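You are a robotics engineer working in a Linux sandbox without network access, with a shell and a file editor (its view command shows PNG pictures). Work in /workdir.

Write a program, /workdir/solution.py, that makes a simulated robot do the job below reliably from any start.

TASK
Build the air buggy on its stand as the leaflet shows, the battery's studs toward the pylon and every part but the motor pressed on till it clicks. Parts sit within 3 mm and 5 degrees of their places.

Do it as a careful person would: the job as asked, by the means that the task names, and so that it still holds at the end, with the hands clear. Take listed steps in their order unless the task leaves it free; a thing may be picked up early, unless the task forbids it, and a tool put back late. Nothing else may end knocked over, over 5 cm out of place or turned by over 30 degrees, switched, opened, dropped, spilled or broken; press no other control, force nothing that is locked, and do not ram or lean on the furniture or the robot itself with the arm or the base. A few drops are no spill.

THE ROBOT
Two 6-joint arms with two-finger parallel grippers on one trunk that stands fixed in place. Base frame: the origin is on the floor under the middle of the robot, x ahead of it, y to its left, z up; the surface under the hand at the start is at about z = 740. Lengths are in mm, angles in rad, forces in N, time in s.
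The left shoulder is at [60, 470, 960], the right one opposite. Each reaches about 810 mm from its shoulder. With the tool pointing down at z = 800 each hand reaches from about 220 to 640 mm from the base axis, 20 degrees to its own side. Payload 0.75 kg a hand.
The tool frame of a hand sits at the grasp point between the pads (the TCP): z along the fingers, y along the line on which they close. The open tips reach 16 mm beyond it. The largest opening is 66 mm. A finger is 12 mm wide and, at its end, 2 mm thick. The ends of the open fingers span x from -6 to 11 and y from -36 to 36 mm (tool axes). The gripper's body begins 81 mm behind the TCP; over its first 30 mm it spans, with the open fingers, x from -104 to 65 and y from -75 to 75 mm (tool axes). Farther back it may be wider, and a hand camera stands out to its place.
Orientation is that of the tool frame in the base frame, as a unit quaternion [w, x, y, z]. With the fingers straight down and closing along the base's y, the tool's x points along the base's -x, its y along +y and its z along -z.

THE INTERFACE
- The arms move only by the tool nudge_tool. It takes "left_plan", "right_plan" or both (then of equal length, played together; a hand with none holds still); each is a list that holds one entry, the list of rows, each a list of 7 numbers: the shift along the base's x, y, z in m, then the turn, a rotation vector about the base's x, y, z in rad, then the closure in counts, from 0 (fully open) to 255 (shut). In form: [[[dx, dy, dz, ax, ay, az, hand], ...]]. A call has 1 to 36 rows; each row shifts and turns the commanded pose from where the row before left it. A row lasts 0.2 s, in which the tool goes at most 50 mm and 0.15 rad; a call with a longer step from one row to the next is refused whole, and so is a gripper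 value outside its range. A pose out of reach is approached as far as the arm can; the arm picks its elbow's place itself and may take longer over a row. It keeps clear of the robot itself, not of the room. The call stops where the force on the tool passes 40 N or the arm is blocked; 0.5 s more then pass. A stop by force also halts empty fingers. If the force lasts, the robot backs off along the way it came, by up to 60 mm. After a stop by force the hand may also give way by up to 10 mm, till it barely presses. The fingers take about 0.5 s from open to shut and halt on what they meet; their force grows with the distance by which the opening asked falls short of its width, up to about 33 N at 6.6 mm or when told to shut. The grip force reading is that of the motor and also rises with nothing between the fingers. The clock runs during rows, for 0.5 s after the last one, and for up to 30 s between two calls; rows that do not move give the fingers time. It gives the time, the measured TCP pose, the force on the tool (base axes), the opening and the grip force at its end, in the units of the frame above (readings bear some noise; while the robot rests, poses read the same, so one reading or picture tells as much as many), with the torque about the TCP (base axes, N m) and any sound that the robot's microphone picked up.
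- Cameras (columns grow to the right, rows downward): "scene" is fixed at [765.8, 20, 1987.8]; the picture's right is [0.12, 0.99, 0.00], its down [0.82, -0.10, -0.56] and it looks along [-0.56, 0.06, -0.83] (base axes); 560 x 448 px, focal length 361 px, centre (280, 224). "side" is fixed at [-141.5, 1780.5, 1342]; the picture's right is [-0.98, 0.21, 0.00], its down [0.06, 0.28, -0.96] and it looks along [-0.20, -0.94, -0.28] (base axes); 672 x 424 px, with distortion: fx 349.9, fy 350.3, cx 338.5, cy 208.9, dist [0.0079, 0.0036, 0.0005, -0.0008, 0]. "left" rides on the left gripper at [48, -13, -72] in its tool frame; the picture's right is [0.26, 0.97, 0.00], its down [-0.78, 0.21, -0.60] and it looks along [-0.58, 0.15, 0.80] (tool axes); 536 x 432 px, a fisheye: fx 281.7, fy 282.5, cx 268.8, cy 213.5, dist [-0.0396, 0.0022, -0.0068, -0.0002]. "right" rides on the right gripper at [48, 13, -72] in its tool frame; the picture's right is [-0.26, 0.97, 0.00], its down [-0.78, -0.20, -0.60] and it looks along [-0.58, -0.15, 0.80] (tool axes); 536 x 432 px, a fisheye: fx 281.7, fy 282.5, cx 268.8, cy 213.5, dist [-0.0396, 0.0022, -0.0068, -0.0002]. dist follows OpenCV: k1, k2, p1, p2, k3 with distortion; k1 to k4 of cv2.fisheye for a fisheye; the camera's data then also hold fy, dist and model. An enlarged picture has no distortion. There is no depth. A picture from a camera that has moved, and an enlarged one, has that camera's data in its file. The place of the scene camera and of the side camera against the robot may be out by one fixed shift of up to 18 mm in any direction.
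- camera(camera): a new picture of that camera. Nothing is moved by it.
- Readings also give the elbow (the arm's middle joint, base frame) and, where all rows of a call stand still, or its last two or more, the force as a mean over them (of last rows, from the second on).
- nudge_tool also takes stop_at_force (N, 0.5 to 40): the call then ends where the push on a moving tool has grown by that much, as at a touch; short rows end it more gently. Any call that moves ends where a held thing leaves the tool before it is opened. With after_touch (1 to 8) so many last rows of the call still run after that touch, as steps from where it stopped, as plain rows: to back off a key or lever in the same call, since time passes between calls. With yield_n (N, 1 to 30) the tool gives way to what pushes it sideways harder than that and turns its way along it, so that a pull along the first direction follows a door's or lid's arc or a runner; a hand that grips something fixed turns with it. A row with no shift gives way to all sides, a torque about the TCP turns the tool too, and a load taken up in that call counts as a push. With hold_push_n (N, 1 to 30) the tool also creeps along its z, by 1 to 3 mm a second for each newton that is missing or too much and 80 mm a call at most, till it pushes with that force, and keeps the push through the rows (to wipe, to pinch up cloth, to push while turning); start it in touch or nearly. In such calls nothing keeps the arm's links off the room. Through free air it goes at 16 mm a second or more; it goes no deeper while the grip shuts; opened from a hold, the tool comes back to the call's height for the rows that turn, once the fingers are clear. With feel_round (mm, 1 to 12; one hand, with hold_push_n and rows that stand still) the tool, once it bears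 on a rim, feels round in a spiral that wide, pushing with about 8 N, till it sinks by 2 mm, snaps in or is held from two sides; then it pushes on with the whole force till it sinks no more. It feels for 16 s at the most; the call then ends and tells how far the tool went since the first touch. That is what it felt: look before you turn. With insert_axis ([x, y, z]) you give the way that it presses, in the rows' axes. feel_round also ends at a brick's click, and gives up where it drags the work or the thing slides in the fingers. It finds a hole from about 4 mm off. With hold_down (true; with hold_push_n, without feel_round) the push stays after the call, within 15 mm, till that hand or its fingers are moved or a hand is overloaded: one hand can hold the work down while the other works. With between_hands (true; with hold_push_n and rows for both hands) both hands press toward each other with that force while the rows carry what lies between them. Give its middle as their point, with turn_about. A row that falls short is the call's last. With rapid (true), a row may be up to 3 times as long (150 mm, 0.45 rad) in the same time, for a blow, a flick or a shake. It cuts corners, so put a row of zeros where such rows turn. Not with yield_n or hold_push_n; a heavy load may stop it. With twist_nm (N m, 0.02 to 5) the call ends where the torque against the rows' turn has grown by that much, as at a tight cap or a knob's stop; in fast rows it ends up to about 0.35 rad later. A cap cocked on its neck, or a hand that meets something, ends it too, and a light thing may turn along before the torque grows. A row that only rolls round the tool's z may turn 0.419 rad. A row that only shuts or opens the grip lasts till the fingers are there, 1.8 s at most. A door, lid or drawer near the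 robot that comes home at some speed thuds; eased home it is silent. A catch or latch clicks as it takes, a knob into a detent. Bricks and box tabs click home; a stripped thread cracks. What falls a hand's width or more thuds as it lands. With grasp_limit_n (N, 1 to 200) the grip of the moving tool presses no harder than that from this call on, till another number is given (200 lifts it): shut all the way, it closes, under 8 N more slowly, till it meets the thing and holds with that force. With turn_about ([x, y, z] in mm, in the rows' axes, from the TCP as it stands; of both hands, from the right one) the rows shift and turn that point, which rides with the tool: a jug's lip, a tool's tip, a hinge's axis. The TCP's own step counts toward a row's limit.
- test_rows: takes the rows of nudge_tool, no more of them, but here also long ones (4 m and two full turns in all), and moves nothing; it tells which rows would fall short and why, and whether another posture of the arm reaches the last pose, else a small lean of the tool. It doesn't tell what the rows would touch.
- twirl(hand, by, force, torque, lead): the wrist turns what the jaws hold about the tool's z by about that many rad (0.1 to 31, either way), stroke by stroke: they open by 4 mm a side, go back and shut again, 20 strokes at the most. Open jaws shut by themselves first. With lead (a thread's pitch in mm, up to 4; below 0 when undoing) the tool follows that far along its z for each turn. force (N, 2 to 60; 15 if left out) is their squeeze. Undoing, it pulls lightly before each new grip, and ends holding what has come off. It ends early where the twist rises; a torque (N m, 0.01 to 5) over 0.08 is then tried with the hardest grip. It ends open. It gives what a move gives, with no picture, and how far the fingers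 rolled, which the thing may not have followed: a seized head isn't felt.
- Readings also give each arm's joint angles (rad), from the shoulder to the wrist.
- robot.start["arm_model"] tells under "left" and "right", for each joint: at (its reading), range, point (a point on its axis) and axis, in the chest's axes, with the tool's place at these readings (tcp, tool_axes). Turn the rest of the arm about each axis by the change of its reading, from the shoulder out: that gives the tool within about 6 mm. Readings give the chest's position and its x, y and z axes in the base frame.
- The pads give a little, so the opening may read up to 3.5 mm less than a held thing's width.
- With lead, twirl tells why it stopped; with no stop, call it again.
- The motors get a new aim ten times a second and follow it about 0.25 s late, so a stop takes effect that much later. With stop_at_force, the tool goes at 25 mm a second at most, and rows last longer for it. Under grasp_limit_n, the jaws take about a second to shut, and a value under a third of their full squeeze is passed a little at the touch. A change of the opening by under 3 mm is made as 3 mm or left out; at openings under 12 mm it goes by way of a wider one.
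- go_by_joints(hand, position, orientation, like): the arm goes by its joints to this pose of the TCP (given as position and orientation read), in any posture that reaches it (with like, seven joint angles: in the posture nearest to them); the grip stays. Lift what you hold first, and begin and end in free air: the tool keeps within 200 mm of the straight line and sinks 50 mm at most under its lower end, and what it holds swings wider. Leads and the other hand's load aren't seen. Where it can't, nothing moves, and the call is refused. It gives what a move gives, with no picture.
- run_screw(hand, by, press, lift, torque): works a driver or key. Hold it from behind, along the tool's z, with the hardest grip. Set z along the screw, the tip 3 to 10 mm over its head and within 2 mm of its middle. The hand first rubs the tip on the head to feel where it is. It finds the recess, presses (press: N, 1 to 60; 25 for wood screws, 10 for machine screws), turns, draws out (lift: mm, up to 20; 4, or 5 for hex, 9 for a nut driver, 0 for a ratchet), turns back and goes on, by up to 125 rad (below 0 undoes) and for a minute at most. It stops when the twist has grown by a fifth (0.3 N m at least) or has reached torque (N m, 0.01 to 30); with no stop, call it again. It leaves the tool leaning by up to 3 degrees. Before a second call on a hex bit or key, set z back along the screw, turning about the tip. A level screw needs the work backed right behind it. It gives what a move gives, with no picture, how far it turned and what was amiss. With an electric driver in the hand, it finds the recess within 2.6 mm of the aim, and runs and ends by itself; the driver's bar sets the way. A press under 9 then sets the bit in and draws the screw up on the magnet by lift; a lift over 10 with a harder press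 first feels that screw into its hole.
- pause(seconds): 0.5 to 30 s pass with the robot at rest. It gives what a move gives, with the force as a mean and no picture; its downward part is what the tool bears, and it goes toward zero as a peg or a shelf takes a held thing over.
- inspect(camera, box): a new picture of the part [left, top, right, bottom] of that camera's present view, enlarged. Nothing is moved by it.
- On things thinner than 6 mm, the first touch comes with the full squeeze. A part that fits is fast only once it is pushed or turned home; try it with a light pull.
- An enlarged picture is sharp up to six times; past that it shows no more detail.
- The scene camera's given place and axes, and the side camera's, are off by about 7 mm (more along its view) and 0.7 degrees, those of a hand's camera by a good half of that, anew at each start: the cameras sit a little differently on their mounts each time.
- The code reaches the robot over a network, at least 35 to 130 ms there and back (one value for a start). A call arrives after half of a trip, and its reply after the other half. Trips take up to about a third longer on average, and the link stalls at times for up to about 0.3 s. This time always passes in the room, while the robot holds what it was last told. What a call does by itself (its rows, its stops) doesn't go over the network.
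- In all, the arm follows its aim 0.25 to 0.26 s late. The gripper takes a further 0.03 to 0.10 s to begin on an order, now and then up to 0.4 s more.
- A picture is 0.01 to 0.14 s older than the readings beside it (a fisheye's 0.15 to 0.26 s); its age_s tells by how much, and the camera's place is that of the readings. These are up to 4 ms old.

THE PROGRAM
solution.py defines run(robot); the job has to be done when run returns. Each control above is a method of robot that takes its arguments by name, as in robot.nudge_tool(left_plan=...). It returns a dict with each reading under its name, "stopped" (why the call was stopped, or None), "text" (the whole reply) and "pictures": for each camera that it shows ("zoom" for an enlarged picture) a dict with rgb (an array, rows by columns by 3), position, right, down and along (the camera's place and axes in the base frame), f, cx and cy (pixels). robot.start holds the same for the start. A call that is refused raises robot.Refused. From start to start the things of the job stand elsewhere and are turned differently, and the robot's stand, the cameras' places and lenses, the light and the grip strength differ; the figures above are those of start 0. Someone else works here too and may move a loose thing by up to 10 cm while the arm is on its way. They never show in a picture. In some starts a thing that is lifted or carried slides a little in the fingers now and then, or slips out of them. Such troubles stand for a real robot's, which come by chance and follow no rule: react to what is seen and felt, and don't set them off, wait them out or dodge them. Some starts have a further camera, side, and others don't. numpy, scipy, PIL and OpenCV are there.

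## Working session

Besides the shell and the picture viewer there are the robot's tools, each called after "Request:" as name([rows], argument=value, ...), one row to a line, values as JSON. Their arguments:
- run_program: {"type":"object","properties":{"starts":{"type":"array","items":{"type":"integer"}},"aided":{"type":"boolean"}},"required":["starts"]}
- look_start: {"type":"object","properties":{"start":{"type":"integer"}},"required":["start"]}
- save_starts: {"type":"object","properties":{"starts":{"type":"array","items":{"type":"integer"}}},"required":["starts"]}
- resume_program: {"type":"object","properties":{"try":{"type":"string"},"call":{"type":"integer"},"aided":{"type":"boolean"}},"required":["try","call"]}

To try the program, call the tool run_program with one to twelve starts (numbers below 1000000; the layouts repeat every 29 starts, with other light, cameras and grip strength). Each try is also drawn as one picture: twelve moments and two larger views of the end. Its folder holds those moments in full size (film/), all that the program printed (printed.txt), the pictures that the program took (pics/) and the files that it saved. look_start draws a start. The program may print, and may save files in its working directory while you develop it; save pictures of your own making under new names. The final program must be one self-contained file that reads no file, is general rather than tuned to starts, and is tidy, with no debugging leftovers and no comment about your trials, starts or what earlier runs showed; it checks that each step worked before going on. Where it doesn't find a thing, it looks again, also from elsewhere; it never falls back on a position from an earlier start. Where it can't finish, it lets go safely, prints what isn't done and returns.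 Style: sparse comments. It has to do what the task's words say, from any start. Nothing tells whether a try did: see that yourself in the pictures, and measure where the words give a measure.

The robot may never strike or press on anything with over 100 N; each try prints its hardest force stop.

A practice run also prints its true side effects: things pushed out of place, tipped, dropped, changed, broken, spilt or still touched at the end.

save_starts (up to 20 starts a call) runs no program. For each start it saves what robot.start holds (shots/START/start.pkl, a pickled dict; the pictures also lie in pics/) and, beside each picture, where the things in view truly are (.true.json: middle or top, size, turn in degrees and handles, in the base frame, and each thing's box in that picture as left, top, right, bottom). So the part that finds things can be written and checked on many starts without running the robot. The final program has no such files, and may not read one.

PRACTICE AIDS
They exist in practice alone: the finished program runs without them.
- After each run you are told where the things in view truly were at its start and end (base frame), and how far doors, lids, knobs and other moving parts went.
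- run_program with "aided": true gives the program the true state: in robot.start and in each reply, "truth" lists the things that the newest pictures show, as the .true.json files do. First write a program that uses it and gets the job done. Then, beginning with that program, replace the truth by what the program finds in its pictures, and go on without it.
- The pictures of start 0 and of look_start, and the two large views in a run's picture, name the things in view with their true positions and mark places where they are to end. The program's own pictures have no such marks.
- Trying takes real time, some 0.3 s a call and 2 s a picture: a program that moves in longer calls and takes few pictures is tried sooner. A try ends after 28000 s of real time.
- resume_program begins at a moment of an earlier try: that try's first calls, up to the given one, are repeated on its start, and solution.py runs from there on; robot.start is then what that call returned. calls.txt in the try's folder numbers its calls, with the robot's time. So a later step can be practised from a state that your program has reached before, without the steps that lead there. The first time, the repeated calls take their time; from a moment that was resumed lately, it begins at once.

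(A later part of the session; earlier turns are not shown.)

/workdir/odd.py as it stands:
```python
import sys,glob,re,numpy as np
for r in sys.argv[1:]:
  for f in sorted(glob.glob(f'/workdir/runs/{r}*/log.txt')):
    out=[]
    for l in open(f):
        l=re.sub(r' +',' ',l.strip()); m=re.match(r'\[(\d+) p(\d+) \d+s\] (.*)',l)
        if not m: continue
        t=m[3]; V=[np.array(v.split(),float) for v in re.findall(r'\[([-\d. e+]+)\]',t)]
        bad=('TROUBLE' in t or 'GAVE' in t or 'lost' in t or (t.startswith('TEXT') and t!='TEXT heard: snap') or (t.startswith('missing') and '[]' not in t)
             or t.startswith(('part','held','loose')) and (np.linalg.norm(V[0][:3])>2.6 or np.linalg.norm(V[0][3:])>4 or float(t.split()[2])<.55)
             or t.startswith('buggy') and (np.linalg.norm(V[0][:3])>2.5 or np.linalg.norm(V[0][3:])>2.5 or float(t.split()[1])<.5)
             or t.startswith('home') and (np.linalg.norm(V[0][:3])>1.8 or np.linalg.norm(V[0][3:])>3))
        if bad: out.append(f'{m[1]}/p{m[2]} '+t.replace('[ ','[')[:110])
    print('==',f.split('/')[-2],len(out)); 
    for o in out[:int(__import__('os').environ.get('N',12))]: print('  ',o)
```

Request:
run_program(starts=[67,68,69,70,71,72,73,74,75,76,77,78])

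```text
start 67: the program ran to its end; ended at 1729 s after 988 calls; force stops 0; side effects: none; picture: runs/041_start67/film.png
truly, at the start (base frame, mm): buggy motor middle [450.0, -130.0, 780.0], turned 0.0 degrees; buggy wheel middle [335.0, 277.0, 786.0], turned -90.0 degrees; buggy wheel middle [335.0, 201.0, 786.0], turned -90.0 degrees; buggy wheel middle [397.0, 277.0, 786.0], turned -90.0 degrees; buggy wheel middle [397.0, 201.0, 786.0], turned -90.0 degrees; motor pylon middle [520.0, -140.0, 791.0], turned -90.0 degrees; motor clamp middle [450.0, -215.0, 773.0], turned -90.0 degrees; buggy propeller middle [520.0, -220.0, 785.0], turned -90.0 degrees; purple block battery middle [375.0, -145.0, 774.0], turned -90.0 degrees; buggy cab middle [500.0, 240.0, 788.0], turned -90.0 degrees; roof beacon middle [385.0, -225.0, 783.0], turned -90.0 degrees; buggy switch middle [315.0, -140.0, 780.0], turned -90.0 degrees; buggy bumper middle [320.0, -215.0, 772.0], turned 0.0 degrees; front right axle middle [398.0, -33.0, 787.0], turned to 0.0 degrees (shut 0.0, open 360.0); buggy chassis middle [430.0, 18.0, 795.0], turned -90.0 degrees; air buggy board middle [425.0, 25.0, 768.0], turned -90.0 degrees
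truly, at the end (base frame, mm): buggy motor middle [431.0, 92.0, 852.0], turned -1.0 degrees; buggy wheel middle [466.0, -33.0, 787.0], turned 89.0 degrees; buggy wheel middle [394.0, 84.0, 787.0], turned 89.0 degrees; buggy wheel middle [393.0, -32.0, 787.0], turned -91.0 degrees; buggy wheel middle [468.0, 83.0, 787.0], turned -91.0 degrees; motor pylon middle [431.0, 88.0, 824.0], turned -91.0 degrees; motor clamp middle [431.0, 88.0, 855.0], turned 90.0 degrees; buggy propeller middle [429.0, 110.0, 848.0], turned 179.0 degrees; purple block battery middle [430.0, 26.0, 806.0], turned -91.0 degrees; buggy cab middle [430.0, 26.0, 821.0], turned -91.0 degrees; roof beacon middle [431.0, 37.0, 851.0], turned 162.0 degrees; buggy switch middle [430.0, -28.0, 812.0], turned 89.0 degrees; buggy bumper middle [429.0, -63.0, 804.0], turned 89.0 degrees
truly, parts that move: front right axle turns from 0 (shut) to 360 (open) degrees: 0 at the start, -33.6 to 1 on the way, -33.6 at the end; rear right axle turns from 0 (shut) to 360 (open) degrees: 0 at the start, 0 to 8.7 on the way, 5 at the end; front left axle turns from 0 (shut) to 360 (open) degrees: -0 at the start, -0 to 10.4 on the way, 10.4 at the end; rear left axle turns from 0 (shut) to 360 (open) degrees: -0 at the start, -8.2 to 5.3 on the way, 5.2 at the end

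start 68: the program ran to its end; ended at 1834 s after 1076 calls; force stops 0; side effects: none; picture: runs/041_start68/film.png
truly, at the start (base frame, mm): buggy motor middle [450.0, -180.0, 780.0], turned 0.0 degrees; buggy wheel middle [335.0, 227.0, 786.0], turned -90.0 degrees; buggy wheel middle [335.0, 151.0, 786.0], turned -90.0 degrees; buggy wheel middle [397.0, 227.0, 786.0], turned -90.0 degrees; buggy wheel middle [397.0, 151.0, 786.0], turned -90.0 degrees; motor pylon middle [520.0, -190.0, 791.0], turned -90.0 degrees; motor clamp middle [450.0, -265.0, 773.0], turned -90.0 degrees; buggy propeller middle [520.0, -270.0, 785.0], turned -90.0 degrees; purple block battery middle [375.0, -195.0, 774.0], turned -90.0 degrees; buggy cab middle [500.0, 190.0, 788.0], turned -90.0 degrees; roof beacon middle [385.0, -275.0, 783.0], turned -90.0 degrees; buggy switch middle [315.0, -190.0, 780.0], turned -90.0 degrees; buggy bumper middle [320.0, -265.0, 772.0], turned 0.0 degrees; front right axle middle [398.0, -83.0, 787.0], turned to 0.0 degrees (shut 0.0, open 360.0); buggy chassis middle [430.0, -32.0, 795.0], turned -90.0 degrees; rear right axle middle [398.0, 33.0, 787.0], turned to 0.0 degrees (shut 0.0, open 360.0)
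truly, at the end (base frame, mm): buggy motor middle [429.0, 41.0, 852.0], turned 0.0 degrees; buggy wheel middle [394.0, -84.0, 787.0], turned -90.0 degrees; buggy wheel middle [393.0, 32.0, 787.0], turned 90.0 degrees; buggy wheel middle [467.0, -83.0, 787.0], turned 90.0 degrees; buggy wheel middle [467.0, 33.0, 787.0], turned -90.0 degrees; motor pylon middle [430.0, 37.0, 824.0], turned -90.0 degrees; motor clamp middle [430.0, 37.0, 855.0], turned 90.0 degrees; buggy propeller middle [427.0, 59.0, 848.0], turned -180.0 degrees; purple block battery middle [430.0, -25.0, 806.0], turned -89.0 degrees; buggy cab middle [430.0, -25.0, 821.0], turned -90.0 degrees; roof beacon middle [430.0, -14.0, 851.0], turned 92.0 degrees; buggy switch middle [430.0, -79.0, 812.0], turned -90.0 degrees; buggy bumper middle [430.0, -114.0, 804.0], turned -90.0 degrees
truly, parts that move: front right axle turns from 0 (shut) to 360 (open) degrees: 0 at the start, -0.5 to 11 on the way, 11 at the end; rear right axle turns from 0 (shut) to 360 (open) degrees: 0 at the start, -2.2 to 31.6 on the way, 31.6 at the end; front left axle turns from 0 (shut) to 360 (open) degrees: -0 at the start, -0.3 to 23.7 on the way, 17.1 at the end; rear left axle turns from 0 (shut) to 360 (open) degrees: -0 at the start, -0.2 to 12.4 on the way, 11.6 at the end

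start 69: the program ran to its end; ended at 1744 s after 1038 calls; force stops 0; side effects: none; picture: runs/041_start69/film.png
truly, at the start (base frame, mm): buggy motor middle [450.0, -180.0, 780.0], turned 0.0 degrees; buggy wheel middle [335.0, 227.0, 786.0], turned -90.0 degrees; buggy wheel middle [335.0, 151.0, 786.0], turned -90.0 degrees; buggy wheel middle [397.0, 227.0, 786.0], turned -90.0 degrees; buggy wheel middle [397.0, 151.0, 786.0], turned -90.0 degrees; motor pylon middle [520.0, -190.0, 791.0], turned -90.0 degrees; motor clamp middle [450.0, -265.0, 773.0], turned -90.0 degrees; buggy propeller middle [520.0, -270.0, 785.0], turned -90.0 degrees; purple block battery middle [375.0, -195.0, 774.0], turned -90.0 degrees; buggy cab middle [500.0, 190.0, 788.0], turned -90.0 degrees; roof beacon middle [385.0, -275.0, 783.0], turned -90.0 degrees; buggy switch middle [315.0, -190.0, 780.0], turned -90.0 degrees; buggy bumper middle [320.0, -265.0, 772.0], turned 0.0 degrees; front right axle middle [398.0, -83.0, 787.0], turned to 0.0 degrees (shut 0.0, open 360.0); rear right axle middle [398.0, 33.0, 787.0], turned to 0.0 degrees (shut 0.0, open 360.0); buggy chassis middle [430.0, -31.0, 795.0], turned -90.0 degrees
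truly, at the end (base frame, mm): buggy motor middle [430.0, 41.0, 852.0], turned 0.0 degrees; buggy wheel middle [394.0, -84.0, 787.0], turned -90.0 degrees; buggy wheel middle [394.0, 32.0, 787.0], turned 90.0 degrees; buggy wheel middle [467.0, -84.0, 787.0], turned 90.0 degrees; buggy wheel middle [467.0, 32.0, 787.0], turned -90.0 degrees; motor pylon middle [430.0, 36.0, 824.0], turned -90.0 degrees; motor clamp middle [430.0, 36.0, 855.0], turned 90.0 degrees; buggy propeller middle [427.0, 59.0, 848.0], turned -180.0 degrees; purple block battery middle [430.0, -26.0, 806.0], turned -89.0 degrees; buggy cab middle [430.0, -26.0, 821.0], turned -90.0 degrees; roof beacon middle [430.0, -15.0, 851.0], turned 117.0 degrees; buggy switch middle [431.0, -80.0, 812.0], turned -90.0 degrees; buggy bumper middle [431.0, -115.0, 804.0], turned 90.0 degrees
truly, parts that move: front right axle turns from 0 (shut) to 360 (open) degrees: 0 at the start, -15.3 to 1.8 on the way, -14.4 at the end; rear right axle turns from 0 (shut) to 360 (open) degrees: 0 at the start, -12.5 to 0.6 on the way, -12.1 at the end; front left axle turns from 0 (shut) to 360 (open) degrees: -0 at the start, -8.3 to 3.7 on the way, -7.6 at the end; rear left axle turns from 0 (shut) to 360 (open) degrees: -0 at the start, -16.4 to -0 on the way, -16.1 at the end

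start 70: the program ran to its end; ended at 1734 s after 939 calls; force stops 0; side effects: none; picture: runs/041_start70/film.png
truly, at the start (base frame, mm): buggy motor middle [450.0, -130.0, 780.0], turned 0.0 degrees; buggy wheel middle [335.0, 277.0, 786.0], turned -90.0 degrees; buggy wheel middle [335.0, 201.0, 786.0], turned -90.0 degrees; buggy wheel middle [397.0, 277.0, 786.0], turned -90.0 degrees; buggy wheel middle [397.0, 201.0, 786.0], turned -90.0 degrees; motor pylon middle [520.0, -140.0, 791.0], turned -90.0 degrees; motor clamp middle [450.0, -215.0, 773.0], turned -90.0 degrees; buggy propeller middle [520.0, -220.0, 785.0], turned -90.0 degrees; purple block battery middle [375.0, -145.0, 774.0], turned -90.0 degrees; buggy cab middle [500.0, 240.0, 788.0], turned -90.0 degrees; roof beacon middle [385.0, -225.0, 783.0], turned -90.0 degrees; buggy switch middle [315.0, -140.0, 780.0], turned -90.0 degrees; buggy bumper middle [320.0, -215.0, 772.0], turned 0.0 degrees; front right axle middle [398.0, -33.0, 787.0], turned to 0.0 degrees (shut 0.0, open 360.0); buggy chassis middle [430.0, 19.0, 795.0], turned -90.0 degrees; rear right axle middle [398.0, 83.0, 787.0], turned to 0.0 degrees (shut 0.0, open 360.0)
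truly, at the end (base frame, mm): buggy motor middle [430.0, 91.0, 852.0], turned 0.0 degrees; buggy wheel middle [466.0, -33.0, 787.0], turned 90.0 degrees; buggy wheel middle [394.0, 83.0, 787.0], turned 90.0 degrees; buggy wheel middle [393.0, -33.0, 787.0], turned -90.0 degrees; buggy wheel middle [467.0, 83.0, 787.0], turned -90.0 degrees; motor pylon middle [431.0, 87.0, 824.0], turned -90.0 degrees; motor clamp middle [431.0, 87.0, 855.0], turned 90.0 degrees; buggy propeller middle [428.0, 109.0, 848.0], turned 180.0 degrees; purple block battery middle [430.0, 25.0, 806.0], turned -91.0 degrees; buggy cab middle [430.0, 25.0, 821.0], turned -91.0 degrees; roof beacon middle [430.0, 36.0, 851.0], turned 149.0 degrees; buggy switch middle [430.0, -29.0, 812.0], turned 89.0 degrees; buggy bumper middle [429.0, -64.0, 804.0], turned 90.0 degrees
truly, parts that move: front right axle turns from 0 (shut) to 360 (open) degrees: 0 at the start, -8.9 to 0 on the way, -7.9 at the end; rear right axle turns from 0 (shut) to 360 (open) degrees: 0 at the start, -34.6 to 0 on the way, -34 at the end; front left axle turns from 0 (shut) to 360 (open) degrees: -0 at the start, -21.7 to -0 on the way, -19.3 at the end; rear left axle turns from 0 (shut) to 360 (open) degrees: -0 at the start, -4.6 to 9.6 on the way, 8.1 at the end

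start 71: the program ran to its end; ended at 1785 s after 1013 calls; force stops 0; side effects: none; picture: runs/041_start71/film.png
truly, at the start (base frame, mm): buggy motor middle [450.0, -230.0, 780.0], turned 0.0 degrees; buggy wheel middle [335.0, 177.0, 786.0], turned -90.0 degrees; buggy wheel middle [335.0, 101.0, 786.0], turned -90.0 degrees; buggy wheel middle [397.0, 177.0, 786.0], turned -90.0 degrees; buggy wheel middle [397.0, 101.0, 786.0], turned -90.0 degrees; motor pylon middle [520.0, -240.0, 791.0], turned -90.0 degrees; motor clamp middle [450.0, -315.0, 773.0], turned -90.0 degrees; buggy propeller middle [520.0, -320.0, 785.0], turned -90.0 degrees; purple block battery middle [375.0, -245.0, 774.0], turned -90.0 degrees; buggy cab middle [500.0, 140.0, 788.0], turned -90.0 degrees; roof beacon middle [385.0, -325.0, 783.0], turned -90.0 degrees; buggy switch middle [315.0, -240.0, 780.0], turned -90.0 degrees; buggy bumper middle [320.0, -315.0, 772.0], turned 0.0 degrees; rear right axle middle [398.0, -17.0, 787.0], turned to 0.0 degrees (shut 0.0, open 360.0); buggy chassis middle [430.0, -82.0, 795.0], turned -90.0 degrees; rear left axle middle [462.0, -17.0, 787.0], turned to -0.0 degrees (shut 0.0, open 360.0)
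truly, at the end (base frame, mm): buggy motor middle [430.0, -8.0, 852.0], turned -1.0 degrees; buggy wheel middle [394.0, -132.0, 787.0], turned -90.0 degrees; buggy wheel middle [467.0, -133.0, 787.0], turned -90.0 degrees; buggy wheel middle [468.0, -17.0, 787.0], turned 90.0 degrees; buggy wheel middle [394.0, -16.0, 787.0], turned 90.0 degrees; motor pylon middle [431.0, -12.0, 824.0], turned -90.0 degrees; motor clamp middle [431.0, -12.0, 855.0], turned 90.0 degrees; buggy propeller middle [428.0, 10.0, 848.0], turned 179.0 degrees; purple block battery middle [431.0, -74.0, 806.0], turned -90.0 degrees; buggy cab middle [431.0, -74.0, 821.0], turned -90.0 degrees; roof beacon middle [431.0, -63.0, 851.0], turned 177.0 degrees; buggy switch middle [430.0, -128.0, 812.0], turned -90.0 degrees; buggy bumper middle [430.0, -163.0, 804.0], turned -91.0 degrees; buggy chassis middle [431.0, -81.0, 795.0], turned -90.0 degrees
truly, parts that move: rear right axle turns from 0 (shut) to 360 (open) degrees: 0 at the start, -2.4 to 0.2 on the way, -1.5 at the end; rear left axle turns from 0 (shut) to 360 (open) degrees: -0 at the start, -7.4 to 20.7 on the way, 20.7 at the end; front right axle turns from 0 (shut) to 360 (open) degrees: 0 at the start, -15.2 to 0 on the way, -15.2 at the end; front left axle turns from 0 (shut) to 360 (open) degrees: -0 at the start, -0 to 4.8 on the way, 4.8 at the end

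start 72: the program ran to its end; ended at 1959 s after 1049 calls; force stops 0; side effects: none; picture: runs/041_start72/film.png
truly, at the start (base frame, mm): buggy motor middle [450.0, -80.0, 780.0], turned 0.0 degrees; buggy wheel middle [335.0, 327.0, 786.0], turned -90.0 degrees; buggy wheel middle [335.0, 251.0, 786.0], turned -90.0 degrees; buggy wheel middle [397.0, 327.0, 786.0], turned -90.0 degrees; buggy wheel middle [397.0, 251.0, 786.0], turned -90.0 degrees; motor pylon middle [520.0, -90.0, 791.0], turned -90.0 degrees; motor clamp middle [450.0, -165.0, 773.0], turned -90.0 degrees; buggy propeller middle [520.0, -170.0, 785.0], turned -90.0 degrees; purple block battery middle [375.0, -95.0, 774.0], turned -90.0 degrees; buggy cab middle [500.0, 290.0, 788.0], turned -90.0 degrees; roof beacon middle [385.0, -175.0, 783.0], turned -90.0 degrees; buggy switch middle [315.0, -90.0, 780.0], turned -90.0 degrees; buggy bumper middle [320.0, -165.0, 772.0], turned 0.0 degrees; rear right axle middle [398.0, 133.0, 787.0], turned to 0.0 degrees (shut 0.0, open 360.0); buggy chassis middle [430.0, 69.0, 795.0], turned -90.0 degrees; front right axle middle [398.0, 17.0, 787.0], turned to 0.0 degrees (shut 0.0, open 360.0)
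truly, at the end (base frame, mm): buggy motor middle [429.0, 141.0, 852.0], turned -1.0 degrees; buggy wheel middle [393.0, 133.0, 787.0], turned -90.0 degrees; buggy wheel middle [393.0, 17.0, 787.0], turned 90.0 degrees; buggy wheel middle [466.0, 17.0, 787.0], turned 90.0 degrees; buggy wheel middle [466.0, 133.0, 787.0], turned -90.0 degrees; motor pylon middle [429.0, 137.0, 824.0], turned -91.0 degrees; motor clamp middle [429.0, 137.0, 855.0], turned -90.0 degrees; buggy propeller middle [427.0, 159.0, 856.0], turned 179.0 degrees; purple block battery middle [429.0, 75.0, 806.0], turned -90.0 degrees; buggy cab middle [429.0, 75.0, 821.0], turned -90.0 degrees; roof beacon middle [429.0, 86.0, 851.0], turned 176.0 degrees; buggy switch middle [429.0, 21.0, 812.0], turned -90.0 degrees; buggy bumper middle [429.0, -14.0, 804.0], turned 90.0 degrees; rear right axle middle [397.0, 133.0, 787.0], turned to -27.0 degrees (shut 0.0, open 360.0); buggy chassis middle [429.0, 68.0, 795.0], turned -90.0 degrees
truly, parts that move: rear right axle turns from 0 (shut) to 360 (open) degrees: 0 at the start, -27.2 to 0.2 on the way, -27 at the end; front right axle turns from 0 (shut) to 360 (open) degrees: 0 at the start, -21.2 to 23.7 on the way, -21 at the end; front left axle turns from 0 (shut) to 360 (open) degrees: -0 at the start, -17.3 to -0 on the way, -1 at the end; rear left axle turns from 0 (shut) to 360 (open) degrees: -0 at the start, -0 to 17.3 on the way, 17.1 at the end

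start 73: the program ran to its end; ended at 1709 s after 967 calls; force stops 0; side effects: none; picture: runs/041_start73/film.png
truly, at the start (base frame, mm): buggy motor middle [450.0, -80.0, 780.0], turned 0.0 degrees; buggy wheel middle [335.0, 327.0, 786.0], turned -90.0 degrees; buggy wheel middle [335.0, 251.0, 786.0], turned -90.0 degrees; buggy wheel middle [397.0, 327.0, 786.0], turned -90.0 degrees; buggy wheel middle [397.0, 251.0, 786.0], turned -90.0 degrees; motor pylon middle [520.0, -90.0, 791.0], turned -90.0 degrees; motor clamp middle [450.0, -165.0, 773.0], turned -90.0 degrees; buggy propeller middle [520.0, -170.0, 785.0], turned -90.0 degrees; purple block battery middle [375.0, -95.0, 774.0], turned -90.0 degrees; buggy cab middle [500.0, 290.0, 788.0], turned -90.0 degrees; roof beacon middle [385.0, -175.0, 783.0], turned -90.0 degrees; buggy switch middle [315.0, -90.0, 780.0], turned -90.0 degrees; buggy bumper middle [320.0, -165.0, 772.0], turned 0.0 degrees; rear right axle middle [398.0, 133.0, 787.0], turned to 0.0 degrees (shut 0.0, open 360.0); front right axle middle [398.0, 17.0, 787.0], turned to 0.0 degrees (shut 0.0, open 360.0); buggy chassis middle [430.0, 69.0, 795.0], turned -90.0 degrees
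truly, at the end (base frame, mm): buggy motor middle [430.0, 141.0, 852.0], turned -3.0 degrees; buggy wheel middle [466.0, 16.0, 787.0], turned 90.0 degrees; buggy wheel middle [393.0, 16.0, 787.0], turned 90.0 degrees; buggy wheel middle [393.0, 132.0, 787.0], turned -90.0 degrees; buggy wheel middle [466.0, 132.0, 787.0], turned -90.0 degrees; motor pylon middle [430.0, 136.0, 824.0], turned -91.0 degrees; motor clamp middle [430.0, 136.0, 855.0], turned -91.0 degrees; buggy propeller middle [429.0, 159.0, 847.0], turned 177.0 degrees; purple block battery middle [430.0, 74.0, 806.0], turned -91.0 degrees; buggy cab middle [430.0, 74.0, 821.0], turned -90.0 degrees; roof beacon middle [430.0, 85.0, 851.0], turned 87.0 degrees; buggy switch middle [430.0, 20.0, 812.0], turned -90.0 degrees; buggy bumper middle [429.0, -15.0, 804.0], turned 90.0 degrees; buggy chassis middle [430.0, 68.0, 795.0], turned -90.0 degrees
truly, parts that move: rear right axle turns from 0 (shut) to 360 (open) degrees: 0 at the start, -19.6 to 0.4 on the way, -19 at the end; front right axle turns from 0 (shut) to 360 (open) degrees: 0 at the start, 0 to 12 on the way, 12 at the end; front left axle turns from 0 (shut) to 360 (open) degrees: -0 at the start, -0.9 to 7.6 on the way, 2.2 at the end; rear left axle turns from 0 (shut) to 360 (open) degrees: -0 at the start, -0 to 9.9 on the way, 9.2 at the end

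start 74: the program ran to its end; ended at 1686 s after 930 calls; force stops 0; side effects: none; picture: runs/041_start74/film.png
truly, at the start (base frame, mm): buggy motor middle [450.0, -230.0, 780.0], turned 0.0 degrees; buggy wheel middle [335.0, 177.0, 786.0], turned -90.0 degrees; buggy wheel middle [335.0, 101.0, 786.0], turned -90.0 degrees; buggy wheel middle [397.0, 177.0, 786.0], turned -90.0 degrees; buggy wheel middle [397.0, 101.0, 786.0], turned -90.0 degrees; motor pylon middle [520.0, -240.0, 791.0], turned -90.0 degrees; motor clamp middle [450.0, -315.0, 773.0], turned -90.0 degrees; buggy propeller middle [520.0, -320.0, 785.0], turned -90.0 degrees; purple block battery middle [375.0, -245.0, 774.0], turned -90.0 degrees; buggy cab middle [500.0, 140.0, 788.0], turned -90.0 degrees; roof beacon middle [385.0, -325.0, 783.0], turned -90.0 degrees; buggy switch middle [315.0, -240.0, 780.0], turned -90.0 degrees; buggy bumper middle [320.0, -315.0, 772.0], turned 0.0 degrees; rear right axle middle [398.0, -17.0, 787.0], turned to 0.0 degrees (shut 0.0, open 360.0); buggy chassis middle [430.0, -82.0, 795.0], turned -90.0 degrees; air buggy board middle [425.0, -75.0, 768.0], turned -90.0 degrees
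truly, at the end (base frame, mm): buggy motor middle [430.0, -8.0, 852.0], turned 0.0 degrees; buggy wheel middle [394.0, -133.0, 787.0], turned -90.0 degrees; buggy wheel middle [468.0, -133.0, 787.0], turned -90.0 degrees; buggy wheel middle [394.0, -17.0, 787.0], turned -90.0 degrees; buggy wheel middle [467.0, -17.0, 787.0], turned -90.0 degrees; motor pylon middle [430.0, -13.0, 824.0], turned -90.0 degrees; motor clamp middle [430.0, -13.0, 855.0], turned 90.0 degrees; buggy propeller middle [427.0, 9.0, 848.0], turned -180.0 degrees; purple block battery middle [431.0, -75.0, 806.0], turned -89.0 degrees; buggy cab middle [431.0, -75.0, 821.0], turned -89.0 degrees; roof beacon middle [431.0, -64.0, 851.0], turned 15.0 degrees; buggy switch middle [431.0, -129.0, 812.0], turned -90.0 degrees; buggy bumper middle [431.0, -164.0, 804.0], turned -90.0 degrees; front right axle middle [399.0, -133.0, 787.0], turned to 12.9 degrees (shut 0.0, open 360.0); buggy chassis middle [431.0, -81.0, 795.0], turned -90.0 degrees
truly, parts that move: rear right axle turns from 0 (shut) to 360 (open) degrees: 0 at the start, 0 to 32 on the way, 32 at the end; front right axle turns from 0 (shut) to 360 (open) degrees: 0 at the start, -0.3 to 12.9 on the way, 12.9 at the end; front left axle turns from 0 (shut) to 360 (open) degrees: -0 at the start, -0 to 25.7 on the way, 24.9 at the end; rear left axle turns from 0 (shut) to 360 (open) degrees: -0 at the start, -5.5 to 14.9 on the way, 10.3 at the end

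start 75: the program ran to its end; ended at 1850 s after 1044 calls; force stops 0; side effects: none; picture: runs/041_start75/film.png
truly, at the start (base frame, mm): buggy motor middle [500.0, -280.0, 780.0], turned 0.0 degrees; buggy wheel middle [385.0, 127.0, 786.0], turned -90.0 degrees; buggy wheel middle [385.0, 51.0, 786.0], turned -90.0 degrees; buggy wheel middle [447.0, 127.0, 786.0], turned -90.0 degrees; buggy wheel middle [447.0, 51.0, 786.0], turned -90.0 degrees; motor pylon middle [570.0, -290.0, 791.0], turned -90.0 degrees; motor clamp middle [500.0, -365.0, 773.0], turned -90.0 degrees; buggy propeller middle [570.0, -370.0, 785.0], turned -90.0 degrees; purple block battery middle [425.0, -295.0, 774.0], turned -90.0 degrees; buggy cab middle [550.0, 90.0, 788.0], turned -90.0 degrees; roof beacon middle [435.0, -375.0, 783.0], turned -90.0 degrees; buggy switch middle [365.0, -290.0, 780.0], turned -90.0 degrees; buggy bumper middle [370.0, -365.0, 772.0], turned 0.0 degrees; rear right axle middle [448.0, -67.0, 787.0], turned to 0.0 degrees (shut 0.0, open 360.0); buggy chassis middle [480.0, -132.0, 795.0], turned -90.0 degrees; air buggy board middle [475.0, -125.0, 768.0], turned -90.0 degrees
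truly, at the end (base frame, mm): buggy motor middle [479.0, -59.0, 852.0], turned 0.0 degrees; buggy wheel middle [443.0, -183.0, 787.0], turned -90.0 degrees; buggy wheel middle [516.0, -184.0, 787.0], turned -90.0 degrees; buggy wheel middle [443.0, -67.0, 787.0], turned -90.0 degrees; buggy wheel middle [517.0, -68.0, 787.0], turned -90.0 degrees; motor pylon middle [480.0, -63.0, 824.0], turned -91.0 degrees; motor clamp middle [480.0, -63.0, 855.0], turned -90.0 degrees; buggy propeller middle [477.0, -41.0, 847.0], turned 180.0 degrees; purple block battery middle [480.0, -125.0, 806.0], turned -91.0 degrees; buggy cab middle [480.0, -125.0, 821.0], turned -90.0 degrees; roof beacon middle [480.0, -114.0, 851.0], turned -153.0 degrees; buggy switch middle [479.0, -179.0, 812.0], turned -90.0 degrees; buggy bumper middle [479.0, -214.0, 804.0], turned -91.0 degrees; buggy chassis middle [480.0, -132.0, 795.0], turned -90.0 degrees
truly, parts that move: rear right axle turns from 0 (shut) to 360 (open) degrees: 0 at the start, -2.5 to 6.1 on the way, 6.1 at the end; front right axle turns from 0 (shut) to 360 (open) degrees: 0 at the start, 0 to 13.8 on the way, 13.8 at the end; front left axle turns from 0 (shut) to 360 (open) degrees: -0 at the start, -3.4 to 3.2 on the way, 2.6 at the end; rear left axle turns from 0 (shut) to 360 (open) degrees: -0 at the start, -0.1 to 50.2 on the way, 45.6 at the end

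start 76: the program ran to its end; ended at 1727 s after 954 calls; force stops 0; side effects: none; picture: runs/041_start76/film.png
truly, at the start (base frame, mm): buggy motor middle [500.0, -280.0, 780.0], turned 0.0 degrees; buggy wheel middle [385.0, 127.0, 786.0], turned -90.0 degrees; buggy wheel middle [385.0, 51.0, 786.0], turned -90.0 degrees; buggy wheel middle [447.0, 127.0, 786.0], turned -90.0 degrees; buggy wheel middle [447.0, 51.0, 786.0], turned -90.0 degrees; motor pylon middle [570.0, -290.0, 791.0], turned -90.0 degrees; motor clamp middle [500.0, -365.0, 773.0], turned -90.0 degrees; buggy propeller middle [570.0, -370.0, 785.0], turned -90.0 degrees; purple block battery middle [425.0, -295.0, 774.0], turned -90.0 degrees; buggy cab middle [550.0, 90.0, 788.0], turned -90.0 degrees; roof beacon middle [435.0, -375.0, 783.0], turned -90.0 degrees; buggy switch middle [365.0, -290.0, 780.0], turned -90.0 degrees; buggy bumper middle [370.0, -365.0, 772.0], turned 0.0 degrees; rear right axle middle [448.0, -67.0, 787.0], turned to 0.0 degrees (shut 0.0, open 360.0); buggy chassis middle [480.0, -131.0, 795.0], turned -90.0 degrees; front right axle middle [448.0, -183.0, 787.0], turned to 0.0 degrees (shut 0.0, open 360.0)
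truly, at the end (base frame, mm): buggy motor middle [479.0, -59.0, 852.0], turned 0.0 degrees; buggy wheel middle [443.0, -184.0, 787.0], turned -90.0 degrees; buggy wheel middle [516.0, -183.0, 787.0], turned -90.0 degrees; buggy wheel middle [443.0, -68.0, 787.0], turned -90.0 degrees; buggy wheel middle [516.0, -67.0, 787.0], turned -90.0 degrees; motor pylon middle [480.0, -63.0, 824.0], turned -90.0 degrees; motor clamp middle [480.0, -63.0, 855.0], turned 90.0 degrees; buggy propeller middle [476.0, -41.0, 848.0], turned -180.0 degrees; purple block battery middle [480.0, -125.0, 806.0], turned -90.0 degrees; buggy cab middle [480.0, -125.0, 821.0], turned -90.0 degrees; roof beacon middle [480.0, -114.0, 851.0], turned -151.0 degrees; buggy switch middle [480.0, -179.0, 812.0], turned -90.0 degrees; buggy bumper middle [480.0, -214.0, 804.0], turned -90.0 degrees; front right axle middle [447.0, -184.0, 787.0], turned to -1.3 degrees (shut 0.0, open 360.0); buggy chassis middle [480.0, -132.0, 795.0], turned -90.0 degrees
truly, parts that move: rear right axle turns from 0 (shut) to 360 (open) degrees: 0 at the start, -2.2 to 25.4 on the way, 18.1 at the end; front right axle turns from 0 (shut) to 360 (open) degrees: 0 at the start, -3.6 to 3.5 on the way, -1.3 at the end; rear left axle turns from 0 (shut) to 360 (open) degrees: -0 at the start, -11.5 to 1.3 on the way, -11.5 at the end; front left axle turns from 0 (shut) to 360 (open) degrees: -0 at the start, -1 to 5.4 on the way, 4.3 at the end

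start 77: the program ran to its end; ended at 1640 s after 942 calls; force stops 0; side effects: none; picture: runs/041_start77/film.png
truly, at the start (base frame, mm): buggy motor middle [450.0, -230.0, 780.0], turned 0.0 degrees; buggy wheel middle [335.0, 177.0, 786.0], turned -90.0 degrees; buggy wheel middle [335.0, 101.0, 786.0], turned -90.0 degrees; buggy wheel middle [397.0, 177.0, 786.0], turned -90.0 degrees; buggy wheel middle [397.0, 101.0, 786.0], turned -90.0 degrees; motor pylon middle [520.0, -240.0, 791.0], turned -90.0 degrees; motor clamp middle [450.0, -315.0, 773.0], turned -90.0 degrees; buggy propeller middle [520.0, -320.0, 785.0], turned -90.0 degrees; purple block battery middle [375.0, -245.0, 774.0], turned -90.0 degrees; buggy cab middle [500.0, 140.0, 788.0], turned -90.0 degrees; roof beacon middle [385.0, -325.0, 783.0], turned -90.0 degrees; buggy switch middle [315.0, -240.0, 780.0], turned -90.0 degrees; buggy bumper middle [320.0, -315.0, 772.0], turned 0.0 degrees; rear right axle middle [398.0, -17.0, 787.0], turned to 0.0 degrees (shut 0.0, open 360.0); buggy chassis middle [430.0, -82.0, 795.0], turned -90.0 degrees; front right axle middle [398.0, -133.0, 787.0], turned to 0.0 degrees (shut 0.0, open 360.0)
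truly, at the end (base frame, mm): buggy motor middle [429.0, -9.0, 852.0], turned 0.0 degrees; buggy wheel middle [393.0, -134.0, 787.0], turned -90.0 degrees; buggy wheel middle [467.0, -133.0, 787.0], turned -90.0 degrees; buggy wheel middle [393.0, -18.0, 787.0], turned -90.0 degrees; buggy wheel middle [466.0, -17.0, 787.0], turned -90.0 degrees; motor pylon middle [429.0, -14.0, 824.0], turned -90.0 degrees; motor clamp middle [429.0, -14.0, 855.0], turned 91.0 degrees; buggy propeller middle [426.0, 9.0, 848.0], turned -180.0 degrees; purple block battery middle [430.0, -76.0, 806.0], turned -90.0 degrees; buggy cab middle [430.0, -76.0, 821.0], turned -90.0 degrees; roof beacon middle [430.0, -65.0, 851.0], turned -163.0 degrees; buggy switch middle [430.0, -130.0, 812.0], turned -89.0 degrees; buggy bumper middle [430.0, -165.0, 804.0], turned -90.0 degrees; front right axle middle [398.0, -134.0, 787.0], turned to -42.0 degrees (shut 0.0, open 360.0); buggy chassis middle [430.0, -82.0, 795.0], turned -90.0 degrees
truly, parts that move: rear right axle turns from 0 (shut) to 360 (open) degrees: 0 at the start, 0 to 8.6 on the way, 7.7 at the end; front right axle turns from 0 (shut) to 360 (open) degrees: 0 at the start, -48.9 to 0 on the way, -42 at the end; front left axle turns from 0 (shut) to 360 (open) degrees: -0 at the start, -0.3 to 2.5 on the way, 2.1 at the end; rear left axle turns from 0 (shut) to 360 (open) degrees: -0 at the start, -18.6 to -0 on the way, -6.2 at the end

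start 78: the program ran to its end; ended at 1691 s after 977 calls; force stops 0; side effects: none; picture: runs/041_start78/film.png
truly, at the start (base frame, mm): buggy motor middle [500.0, -180.0, 780.0], turned 0.0 degrees; buggy wheel middle [385.0, 227.0, 786.0], turned -90.0 degrees; buggy wheel middle [385.0, 151.0, 786.0], turned -90.0 degrees; buggy wheel middle [447.0, 227.0, 786.0], turned -90.0 degrees; buggy wheel middle [447.0, 151.0, 786.0], turned -90.0 degrees; motor pylon middle [570.0, -190.0, 791.0], turned -90.0 degrees; motor clamp middle [500.0, -265.0, 773.0], turned -90.0 degrees; buggy propeller middle [570.0, -270.0, 785.0], turned -90.0 degrees; purple block battery middle [425.0, -195.0, 774.0], turned -90.0 degrees; buggy cab middle [550.0, 190.0, 788.0], turned -90.0 degrees; roof beacon middle [435.0, -275.0, 783.0], turned -90.0 degrees; buggy switch middle [365.0, -190.0, 780.0], turned -90.0 degrees; buggy bumper middle [370.0, -265.0, 772.0], turned 0.0 degrees; front right axle middle [448.0, -83.0, 787.0], turned to 0.0 degrees (shut 0.0, open 360.0); buggy chassis middle [480.0, -31.0, 795.0], turned -90.0 degrees; air buggy board middle [475.0, -25.0, 768.0], turned -90.0 degrees
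truly, at the end (base frame, mm): buggy motor middle [479.0, 41.0, 852.0], turned 0.0 degrees; buggy wheel middle [444.0, -84.0, 787.0], turned -90.0 degrees; buggy wheel middle [517.0, -83.0, 787.0], turned -90.0 degrees; buggy wheel middle [443.0, 32.0, 787.0], turned -90.0 degrees; buggy wheel middle [516.0, 33.0, 787.0], turned -90.0 degrees; motor pylon middle [479.0, 36.0, 824.0], turned -90.0 degrees; motor clamp middle [479.0, 36.0, 855.0], turned 91.0 degrees; buggy propeller middle [476.0, 58.0, 847.0], turned -180.0 degrees; purple block battery middle [480.0, -26.0, 806.0], turned -89.0 degrees; buggy cab middle [480.0, -26.0, 821.0], turned -89.0 degrees; roof beacon middle [480.0, -15.0, 851.0], turned 79.0 degrees; buggy switch middle [480.0, -80.0, 812.0], turned 91.0 degrees; buggy bumper middle [481.0, -115.0, 804.0], turned -90.0 degrees; front right axle middle [448.0, -84.0, 787.0], turned to -10.1 degrees (shut 0.0, open 360.0)
truly, parts that move: front right axle turns from 0 (shut) to 360 (open) degrees: 0 at the start, -10.3 to 1.2 on the way, -10.1 at the end; rear right axle turns from 0 (shut) to 360 (open) degrees: 0 at the start, -23.9 to 0 on the way, -10.6 at the end; rear left axle turns from 0 (shut) to 360 (open) degrees: -0 at the start, -7.4 to 6 on the way, 5.9 at the end; front left axle turns from 0 (shut) to 360 (open) degrees: -0 at the start, -0 to 9.8 on the way, 9.3 at the end
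```

```bash
cd /workdir; cp solution.py dev/good_041.txt; N=20 python odd.py 041 | cut -c1-130 | head -60; python - <<'E'
from PIL import Image
im=Image.open('/workdir/runs/041_start73/film.png'); print(im.size)
E
```

```text
== 041_start67 0
== 041_start68 2
   354/p151 part wheel 0.71 [0.29 -2.12 2. -0.98 -0.05 -0. ]
   749/p243 TROUBLE the bumper did not go home
== 041_start69 2
   606/p226 part cab 0.76 [0.03 -1.13 -1.69 -4.26 -0.08 -0.21]
   934/p291 part propeller 0.86 [-0.15 -0.65 -0.2 0.31 -0.21 4.42]
== 041_start70 0
== 041_start71 6
   296/p147 TROUBLE the wheel did not go home
   910/p287 TEXT stops so far: 1 | stopped in row 4 (left hand): the arm was blocked; the commanded pose is now the measur
   915/p287 TROUBLE the propeller did not go home
   926/p291 part propeller 0.54 [-0.03 2.24 3.36 -12.67 10.75 -1.27]
   959/p297 TEXT heard: snap | stops so far: 1
   1003/p307 TEXT heard: snap | stops so far: 1
== 041_start72 4
   768/p268 part motor 0.56 [0.11 -0.05 -0.62 0.67 -16.37 0.02]
   771/p271 part motor 0.54 [-0.04 -0.12 -0.11 -0.14 -0.15 0.17]
   915/p302 TEXT stopped in row 11 (left hand): the held thing left the tool; the commanded pose is now the measured one
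   915/p302 TROUBLE the left arm was stopped: stopped in row 11 (left hand): the held thing left the tool; the commanded p
== 041_start73 0
== 041_start74 0
== 041_start75 3
   508/p212 part cab 0.17 [-29.54 18.07 -0.77 -2.84 2.45 6.14]
   508/p212 TROUBLE the cab is not where it was
   897/p307 part propeller 0.73 [-0.05 -0.05 0.54 -0.45 5.46 -9.21]
== 041_start76 1
   267/p154 part wheel 0.77 [-0.1 2.23 1.57 1.34 -0.38 0.06]
== 041_start77 0
== 041_start78 1
   698/p249 part pylon 0.82 [0.13 -1.23 -2.32 -1.49 -0.12 0.17]
(1280, 1000)
```

View /workdir/runs/041_start73/film.png

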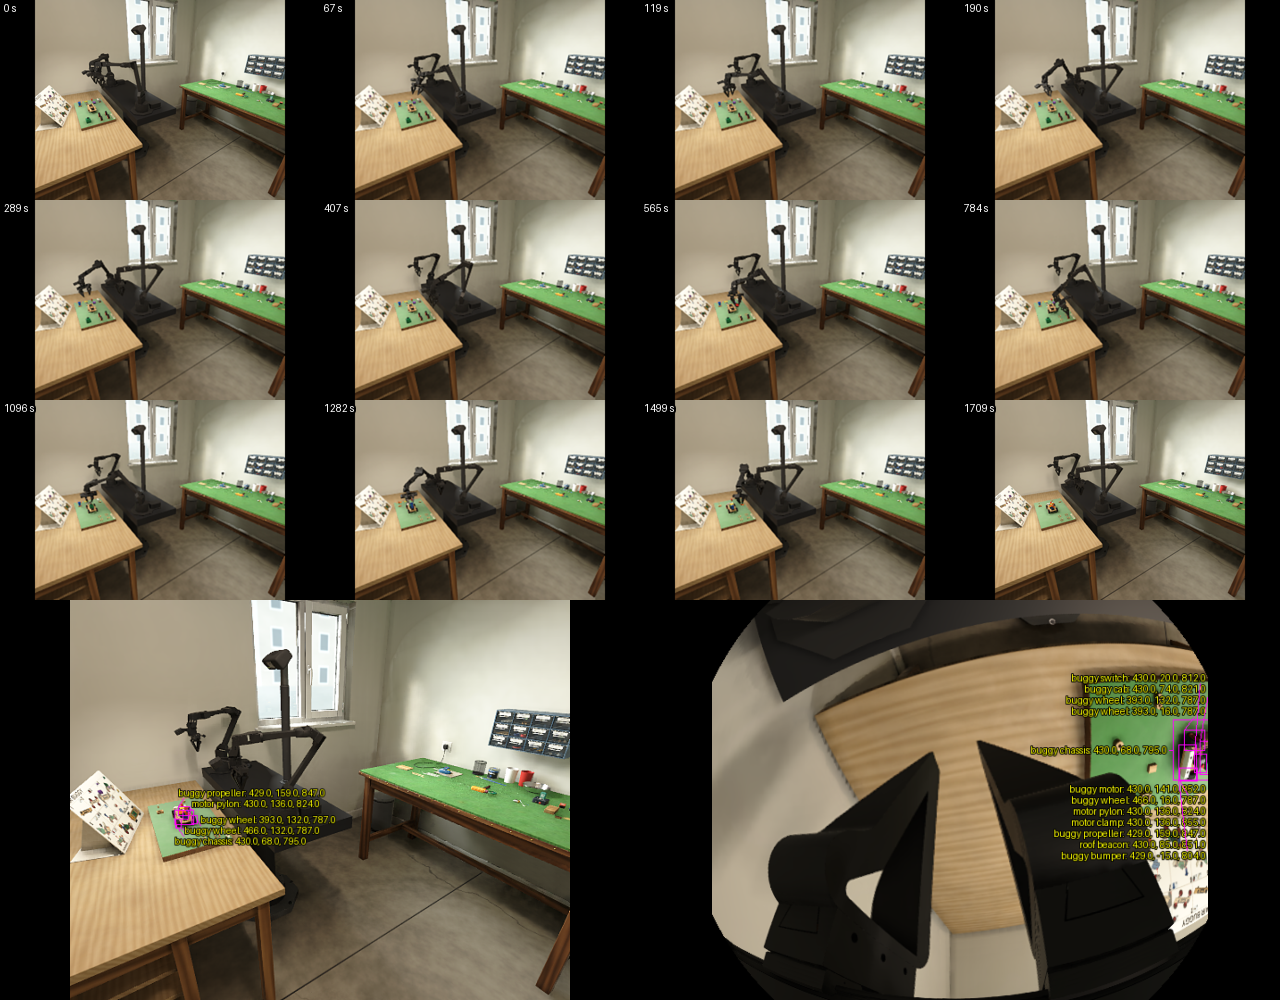

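```bash
cd /workdir; ./lg2 041_start71 886 961 | sed -E 's/^\[([0-9]+) p([0-9]+) [0-9]+s\]/\1 p\2/; s/([0-9]\.[0-9])[0-9]/\1/g' | cut -c1-90; echo; ./lg2 041_start72 905 1010 ' in | bear ' | sed -E 's/^\[([0-9]+) p([0-9]+) [0-9]+s\]/\1 p\2/; s/([0-9]\.[0-9])[0-9]/\1/g' | cut -c1-90
```

```text
886 p284 steady right 15.0 [0.0 -0.2 1.8 -0.5 -0.3 -0.0] [-0.4 -0.5 30.1]
888 p285 buggy 0.6 [0.2 0.2 0.5 0.0 -0.1 -0.5]
890 p287 part propeller 0.8 [-0.0 -0.0 -0. 0.0 -0.0 -0.0]
891 p287 in 11.2 [2.2 -0.0 0.3] [-0.2 -0.1 -0.2] [-3.2 2.4 2.]
892 p287 in 9.1 [-0.8 0.0 -1.2] [0. 0.0 -0.2] [-4.2 2. 2.7]
893 p287 in 9.0 [-0.9 0.0 -0.0] [-0.0 0.0 -0.3] [-2.5 2. 2.1]
894 p287 in 9.0 [-0.9 0.0 0.4] [-0.0 -0.0 -0.3] [-3.8 1.7 2.1]
895 p287 in 8.4 [-0.0 0. -0.0] [-0.0 -0.1 0.2] [-3.8 2.5 2.3]
896 p287 in 7.4 [-1.5 0.0 1.2] [-0.3 0.4 -0.1] [-0.8 1.7 2.]
897 p287 in 7.3 [-2.0 0.0 1.3] [-0.2 0.3 -0.3] [-1.5 1.2 0.9]
898 p287 in 7.2 [-1.4 0.0 1.0] [-0.1 0. -0.2] [-2.2 3.1 1.7]
899 p287 in 7.1 [-1.6 0.0 1.0] [-0.1 -0.0 -0.3] [-1.1 2.9 0.5]
900 p287 in 7.1 [-1.2 0.0 0.9] [0.0 -0.2 -0.2] [-3.2 6. 2.1]
901 p287 bear 4 6.9 [-2.3 0.0 2.3] [-0.2 -0.1 -0.5] [-2.8 7.6 3.4]
902 p287 bear 7 6.6 [-2.6 0.0 2.7] [-0.4 0.0 -0.5] [-3.4 11.5 4.8]
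903 p287 bear 10 6.1 [-2.9 0.0 2.3] [-0.3 0.1 -0.5] [-3.7 14.5 3.4]
904 p287 bear 13 5.1 [-2.7 0.0 3.5] [-0.4 0.1 -0.4] [-2.6 16.9 3.2]
905 p287 bear 16 0.6 [1.2 -0.0 5.4] [-0.7 -0.2 -0.0] [0. 18.3 1.7]
906 p287 bear 18 0.2 [0.0 0.0 5.5] [-0.7 0.2 -0.2] [-1. 23.1 2.4]
907 p287 bear 20 0.1 [-0.3 0.0 5.5] [-0.8 0.3 -0.1] [-4.2 25.9 3.5]
908 p287 bear 22 -0.1 [-0.4 0.0 5.2] [-0.8 0.6 -0.0] [-5. 27.3 3.3]
909 p287 bear 25 -0.8 [-1.7 0.0 5.2] [-0.8 0.7 -0.1] [-8.2 29. 4.2]
910 p287 TEXT stops so far: 1 | stopped in row 4 (left hand): the arm was blocked; the com
911 p287 seated 0 1.0 [-2.7 0.0 4.4] [-0.7 0.9 0.0] [0.9 0.2 -5.1]
915 p287 TROUBLE the propeller did not go home
917 p287 plan propeller 5.8
917 p287 do lS70
924 p288 buggy 0.6 [0.6 1.2 0.5 0.1 -0.1 -0.5]
926 p291 part propeller 0.5 [-0.0 2.2 3.3 -12.6 10.7 -1.2]
926 p291 plan propeller 5.4
926 p291 do lS58
926 p291 detour left 6 [6.0 15. 15. 9.]
929 p292 buggy 0.6 [0.7 1.0 0.2 0.1 -0.3 -0.5]
931 p294 part propeller 0.8 [-0.1 0.1 0.7 -2.5 0.4 -0.4]
943 p294 steady right 15.0 [0.6 -0.8 1.8 -0.2 -0.1 0.2] [0.4 -0.9 26.6]
945 p295 buggy 0.6 [0.9 0.9 0.0 0.1 -0.3 -0.5]
947 p297 part propeller 0.7 [0.0 -0.0 -0.0 0.1 0.1 0.0]
948 p297 in 13.0 [-0.5 0. 1.2] [-0.0 -0.1 -0.0] [2.8 -3.3 -3.1]
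949 p297 in 11.6 [0.4 -0.0 1.2] [-0.0 -0.0 0.0] [2.4 -1.4 -3.7]
950 p297 in 11.3 [0.7 -0.0 1.1] [-0.1 -0.1 0.] [0.3 0.7 -3.4]
951 p297 in 10.2 [0.6 -0.0 -0.1] [-0.1 -0.1 0.0] [0. 0.4 -3.7]
952 p297 in 8.0 [-1.4 0.0 -2.1] [0.2 0.4 -0.5] [1.4 -1.3 -2.3]
953 p297 in 7.8 [0.6 -0.0 -1.4] [0.0 0.1 -0.1] [-2.7 1.5 0.5]
954 p297 in 7.4 [0.2 -0. -1.5] [0.1 0.1 -0.1] [-3.5 4.6 1.5]
955 p297 in 6.1 [-0.9 0.0 -0.3] [0.1 0.2 -0.0] [-3.4 3.5 1.4]
956 p297 in 4.0 [1.0 -0.0 0.2] [0.2 0.0 0.1] [-2.4 3.1 1.9]
957 p297 bear 4 2.1 [1.5 -0.0 0.2] [-0.0 0.2 0.] [-0.8 3.8 1.4]
958 p297 bear 7 0.2 [1.2 -0.0 -0.3] [-0.0 0.4 -0.] [-0.9 8.3 2.1]
959 p297 TEXT heard: snap | stops so far: 1
959 p297 bear 10 -1.1 [0.9 -0.0 -0.4] [-0.2 0.3 -0.0] [-1.6 12.9 1.2]
960 p297 seated 1 -0.1 [1.0 -0.0 -0.1] [-0.3 -0. -0.1] [-0.7 0.4 0.3]

909 p301 shut 10.6 12 [0.1 0.0 -0.0 -0.2 -0.3 -0.2]
913 p302 part propeller 0.7 [-0.2 -0.0 -0.0 0.2 0.3 0.0]
913 p302 plan propeller 1.7
913 p302 do lS70
913 p302 detour left 6 [20. 15. 15. 8.2]
923 p303 review 0.6 [0.2 0.2 0.3 -0.1 0.1 -0.2]
929 p306 try propeller 0 24 0.0 [473.4 112.7 775.9] [0. 1. 0.] 0.0 -11.9
929 p309 try propeller 1 72 0.0 [478.6 105.0 779.8] [0. -1. 0.] 0.0 0.0
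929 p312 try propeller 2 4008 0.1 [438.9 133.3 814.8] [0.0 0.9 0.1] 0.0 -50.4
931 p315 try propeller 0 24 0.8 [321.5 105.9 766.4] [0. 1. -0.0] 0.0 -2.5
931 p315 found propeller 0.8 [321.5 105.9 766.4] [0. 1. -0.0]
935 p339 examine propeller [0.4 0.2] [320.8 104.8 765.5] [0. 1. -0.0]
940 p341 examine propeller [0.8] [321.5 103.9 765.8] [-0. 1. -0.0]
944 p342 examine propeller [1.1] [321.9 105.3 764.8] [0. 1. -0.]
944 p342 plan propeller 2.6
944 p342 do lP20
949 p343 part propeller 0.9 [-0.6 -0.8 0.4 -0.0 0.4 0.0]
954 p343 shut 10.6 12 [0.4 -1.0 -0.1 -0.2 -0.0 -0.1]
958 p344 part propeller 0.8 [-0.3 1.1 0.0 0.3 0.1 0.1]
958 p344 plan propeller 1.9
958 p344 do lS76
958 p344 detour left 6 [20. 15. 15. 8.9]
962 p345 buggy 0.6 [0.9 0.4 0.1 -0.1 -0.0 -0.2]
964 p347 part propeller 0.7 [0.0 -0.1 -0.0 -0.0 0.0 0.0]
975 p347 steady right 40.0 [-2.4 -0.3 3.3 0.0 0.4 -0.1] [4.3 7.4 21.1]
977 p348 buggy 0.6 [0.2 -0.5 -0.3 -0.1 -0.0 -0.0]
979 p350 part propeller 0.7 [-0.0 0.0 0.0 0.0 0.0 -0.0]
990 p350 TEXT heard: snap
991 p350 seated 1 -0.0 [0.4 0. -0.4] [0.0 -0.0 0.1] [-0.1 1. 0.]
999 p351 buggy 0.6 [-0.1 -0.5 -0.1 0.0 0.1 -0.0]
1001 p352 part propeller 0.7 [-0.1 0.4 0.0 0.0 -0.2 -1.1]
1001 p352 CHECKPOINT 1001 beacon
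1001 p352 plan beacon 1.8
1001 p352 do rP39
1007 p353 part beacon 0.6 [0.2 0.8 0.4 -0.1 1. 1.5]
```

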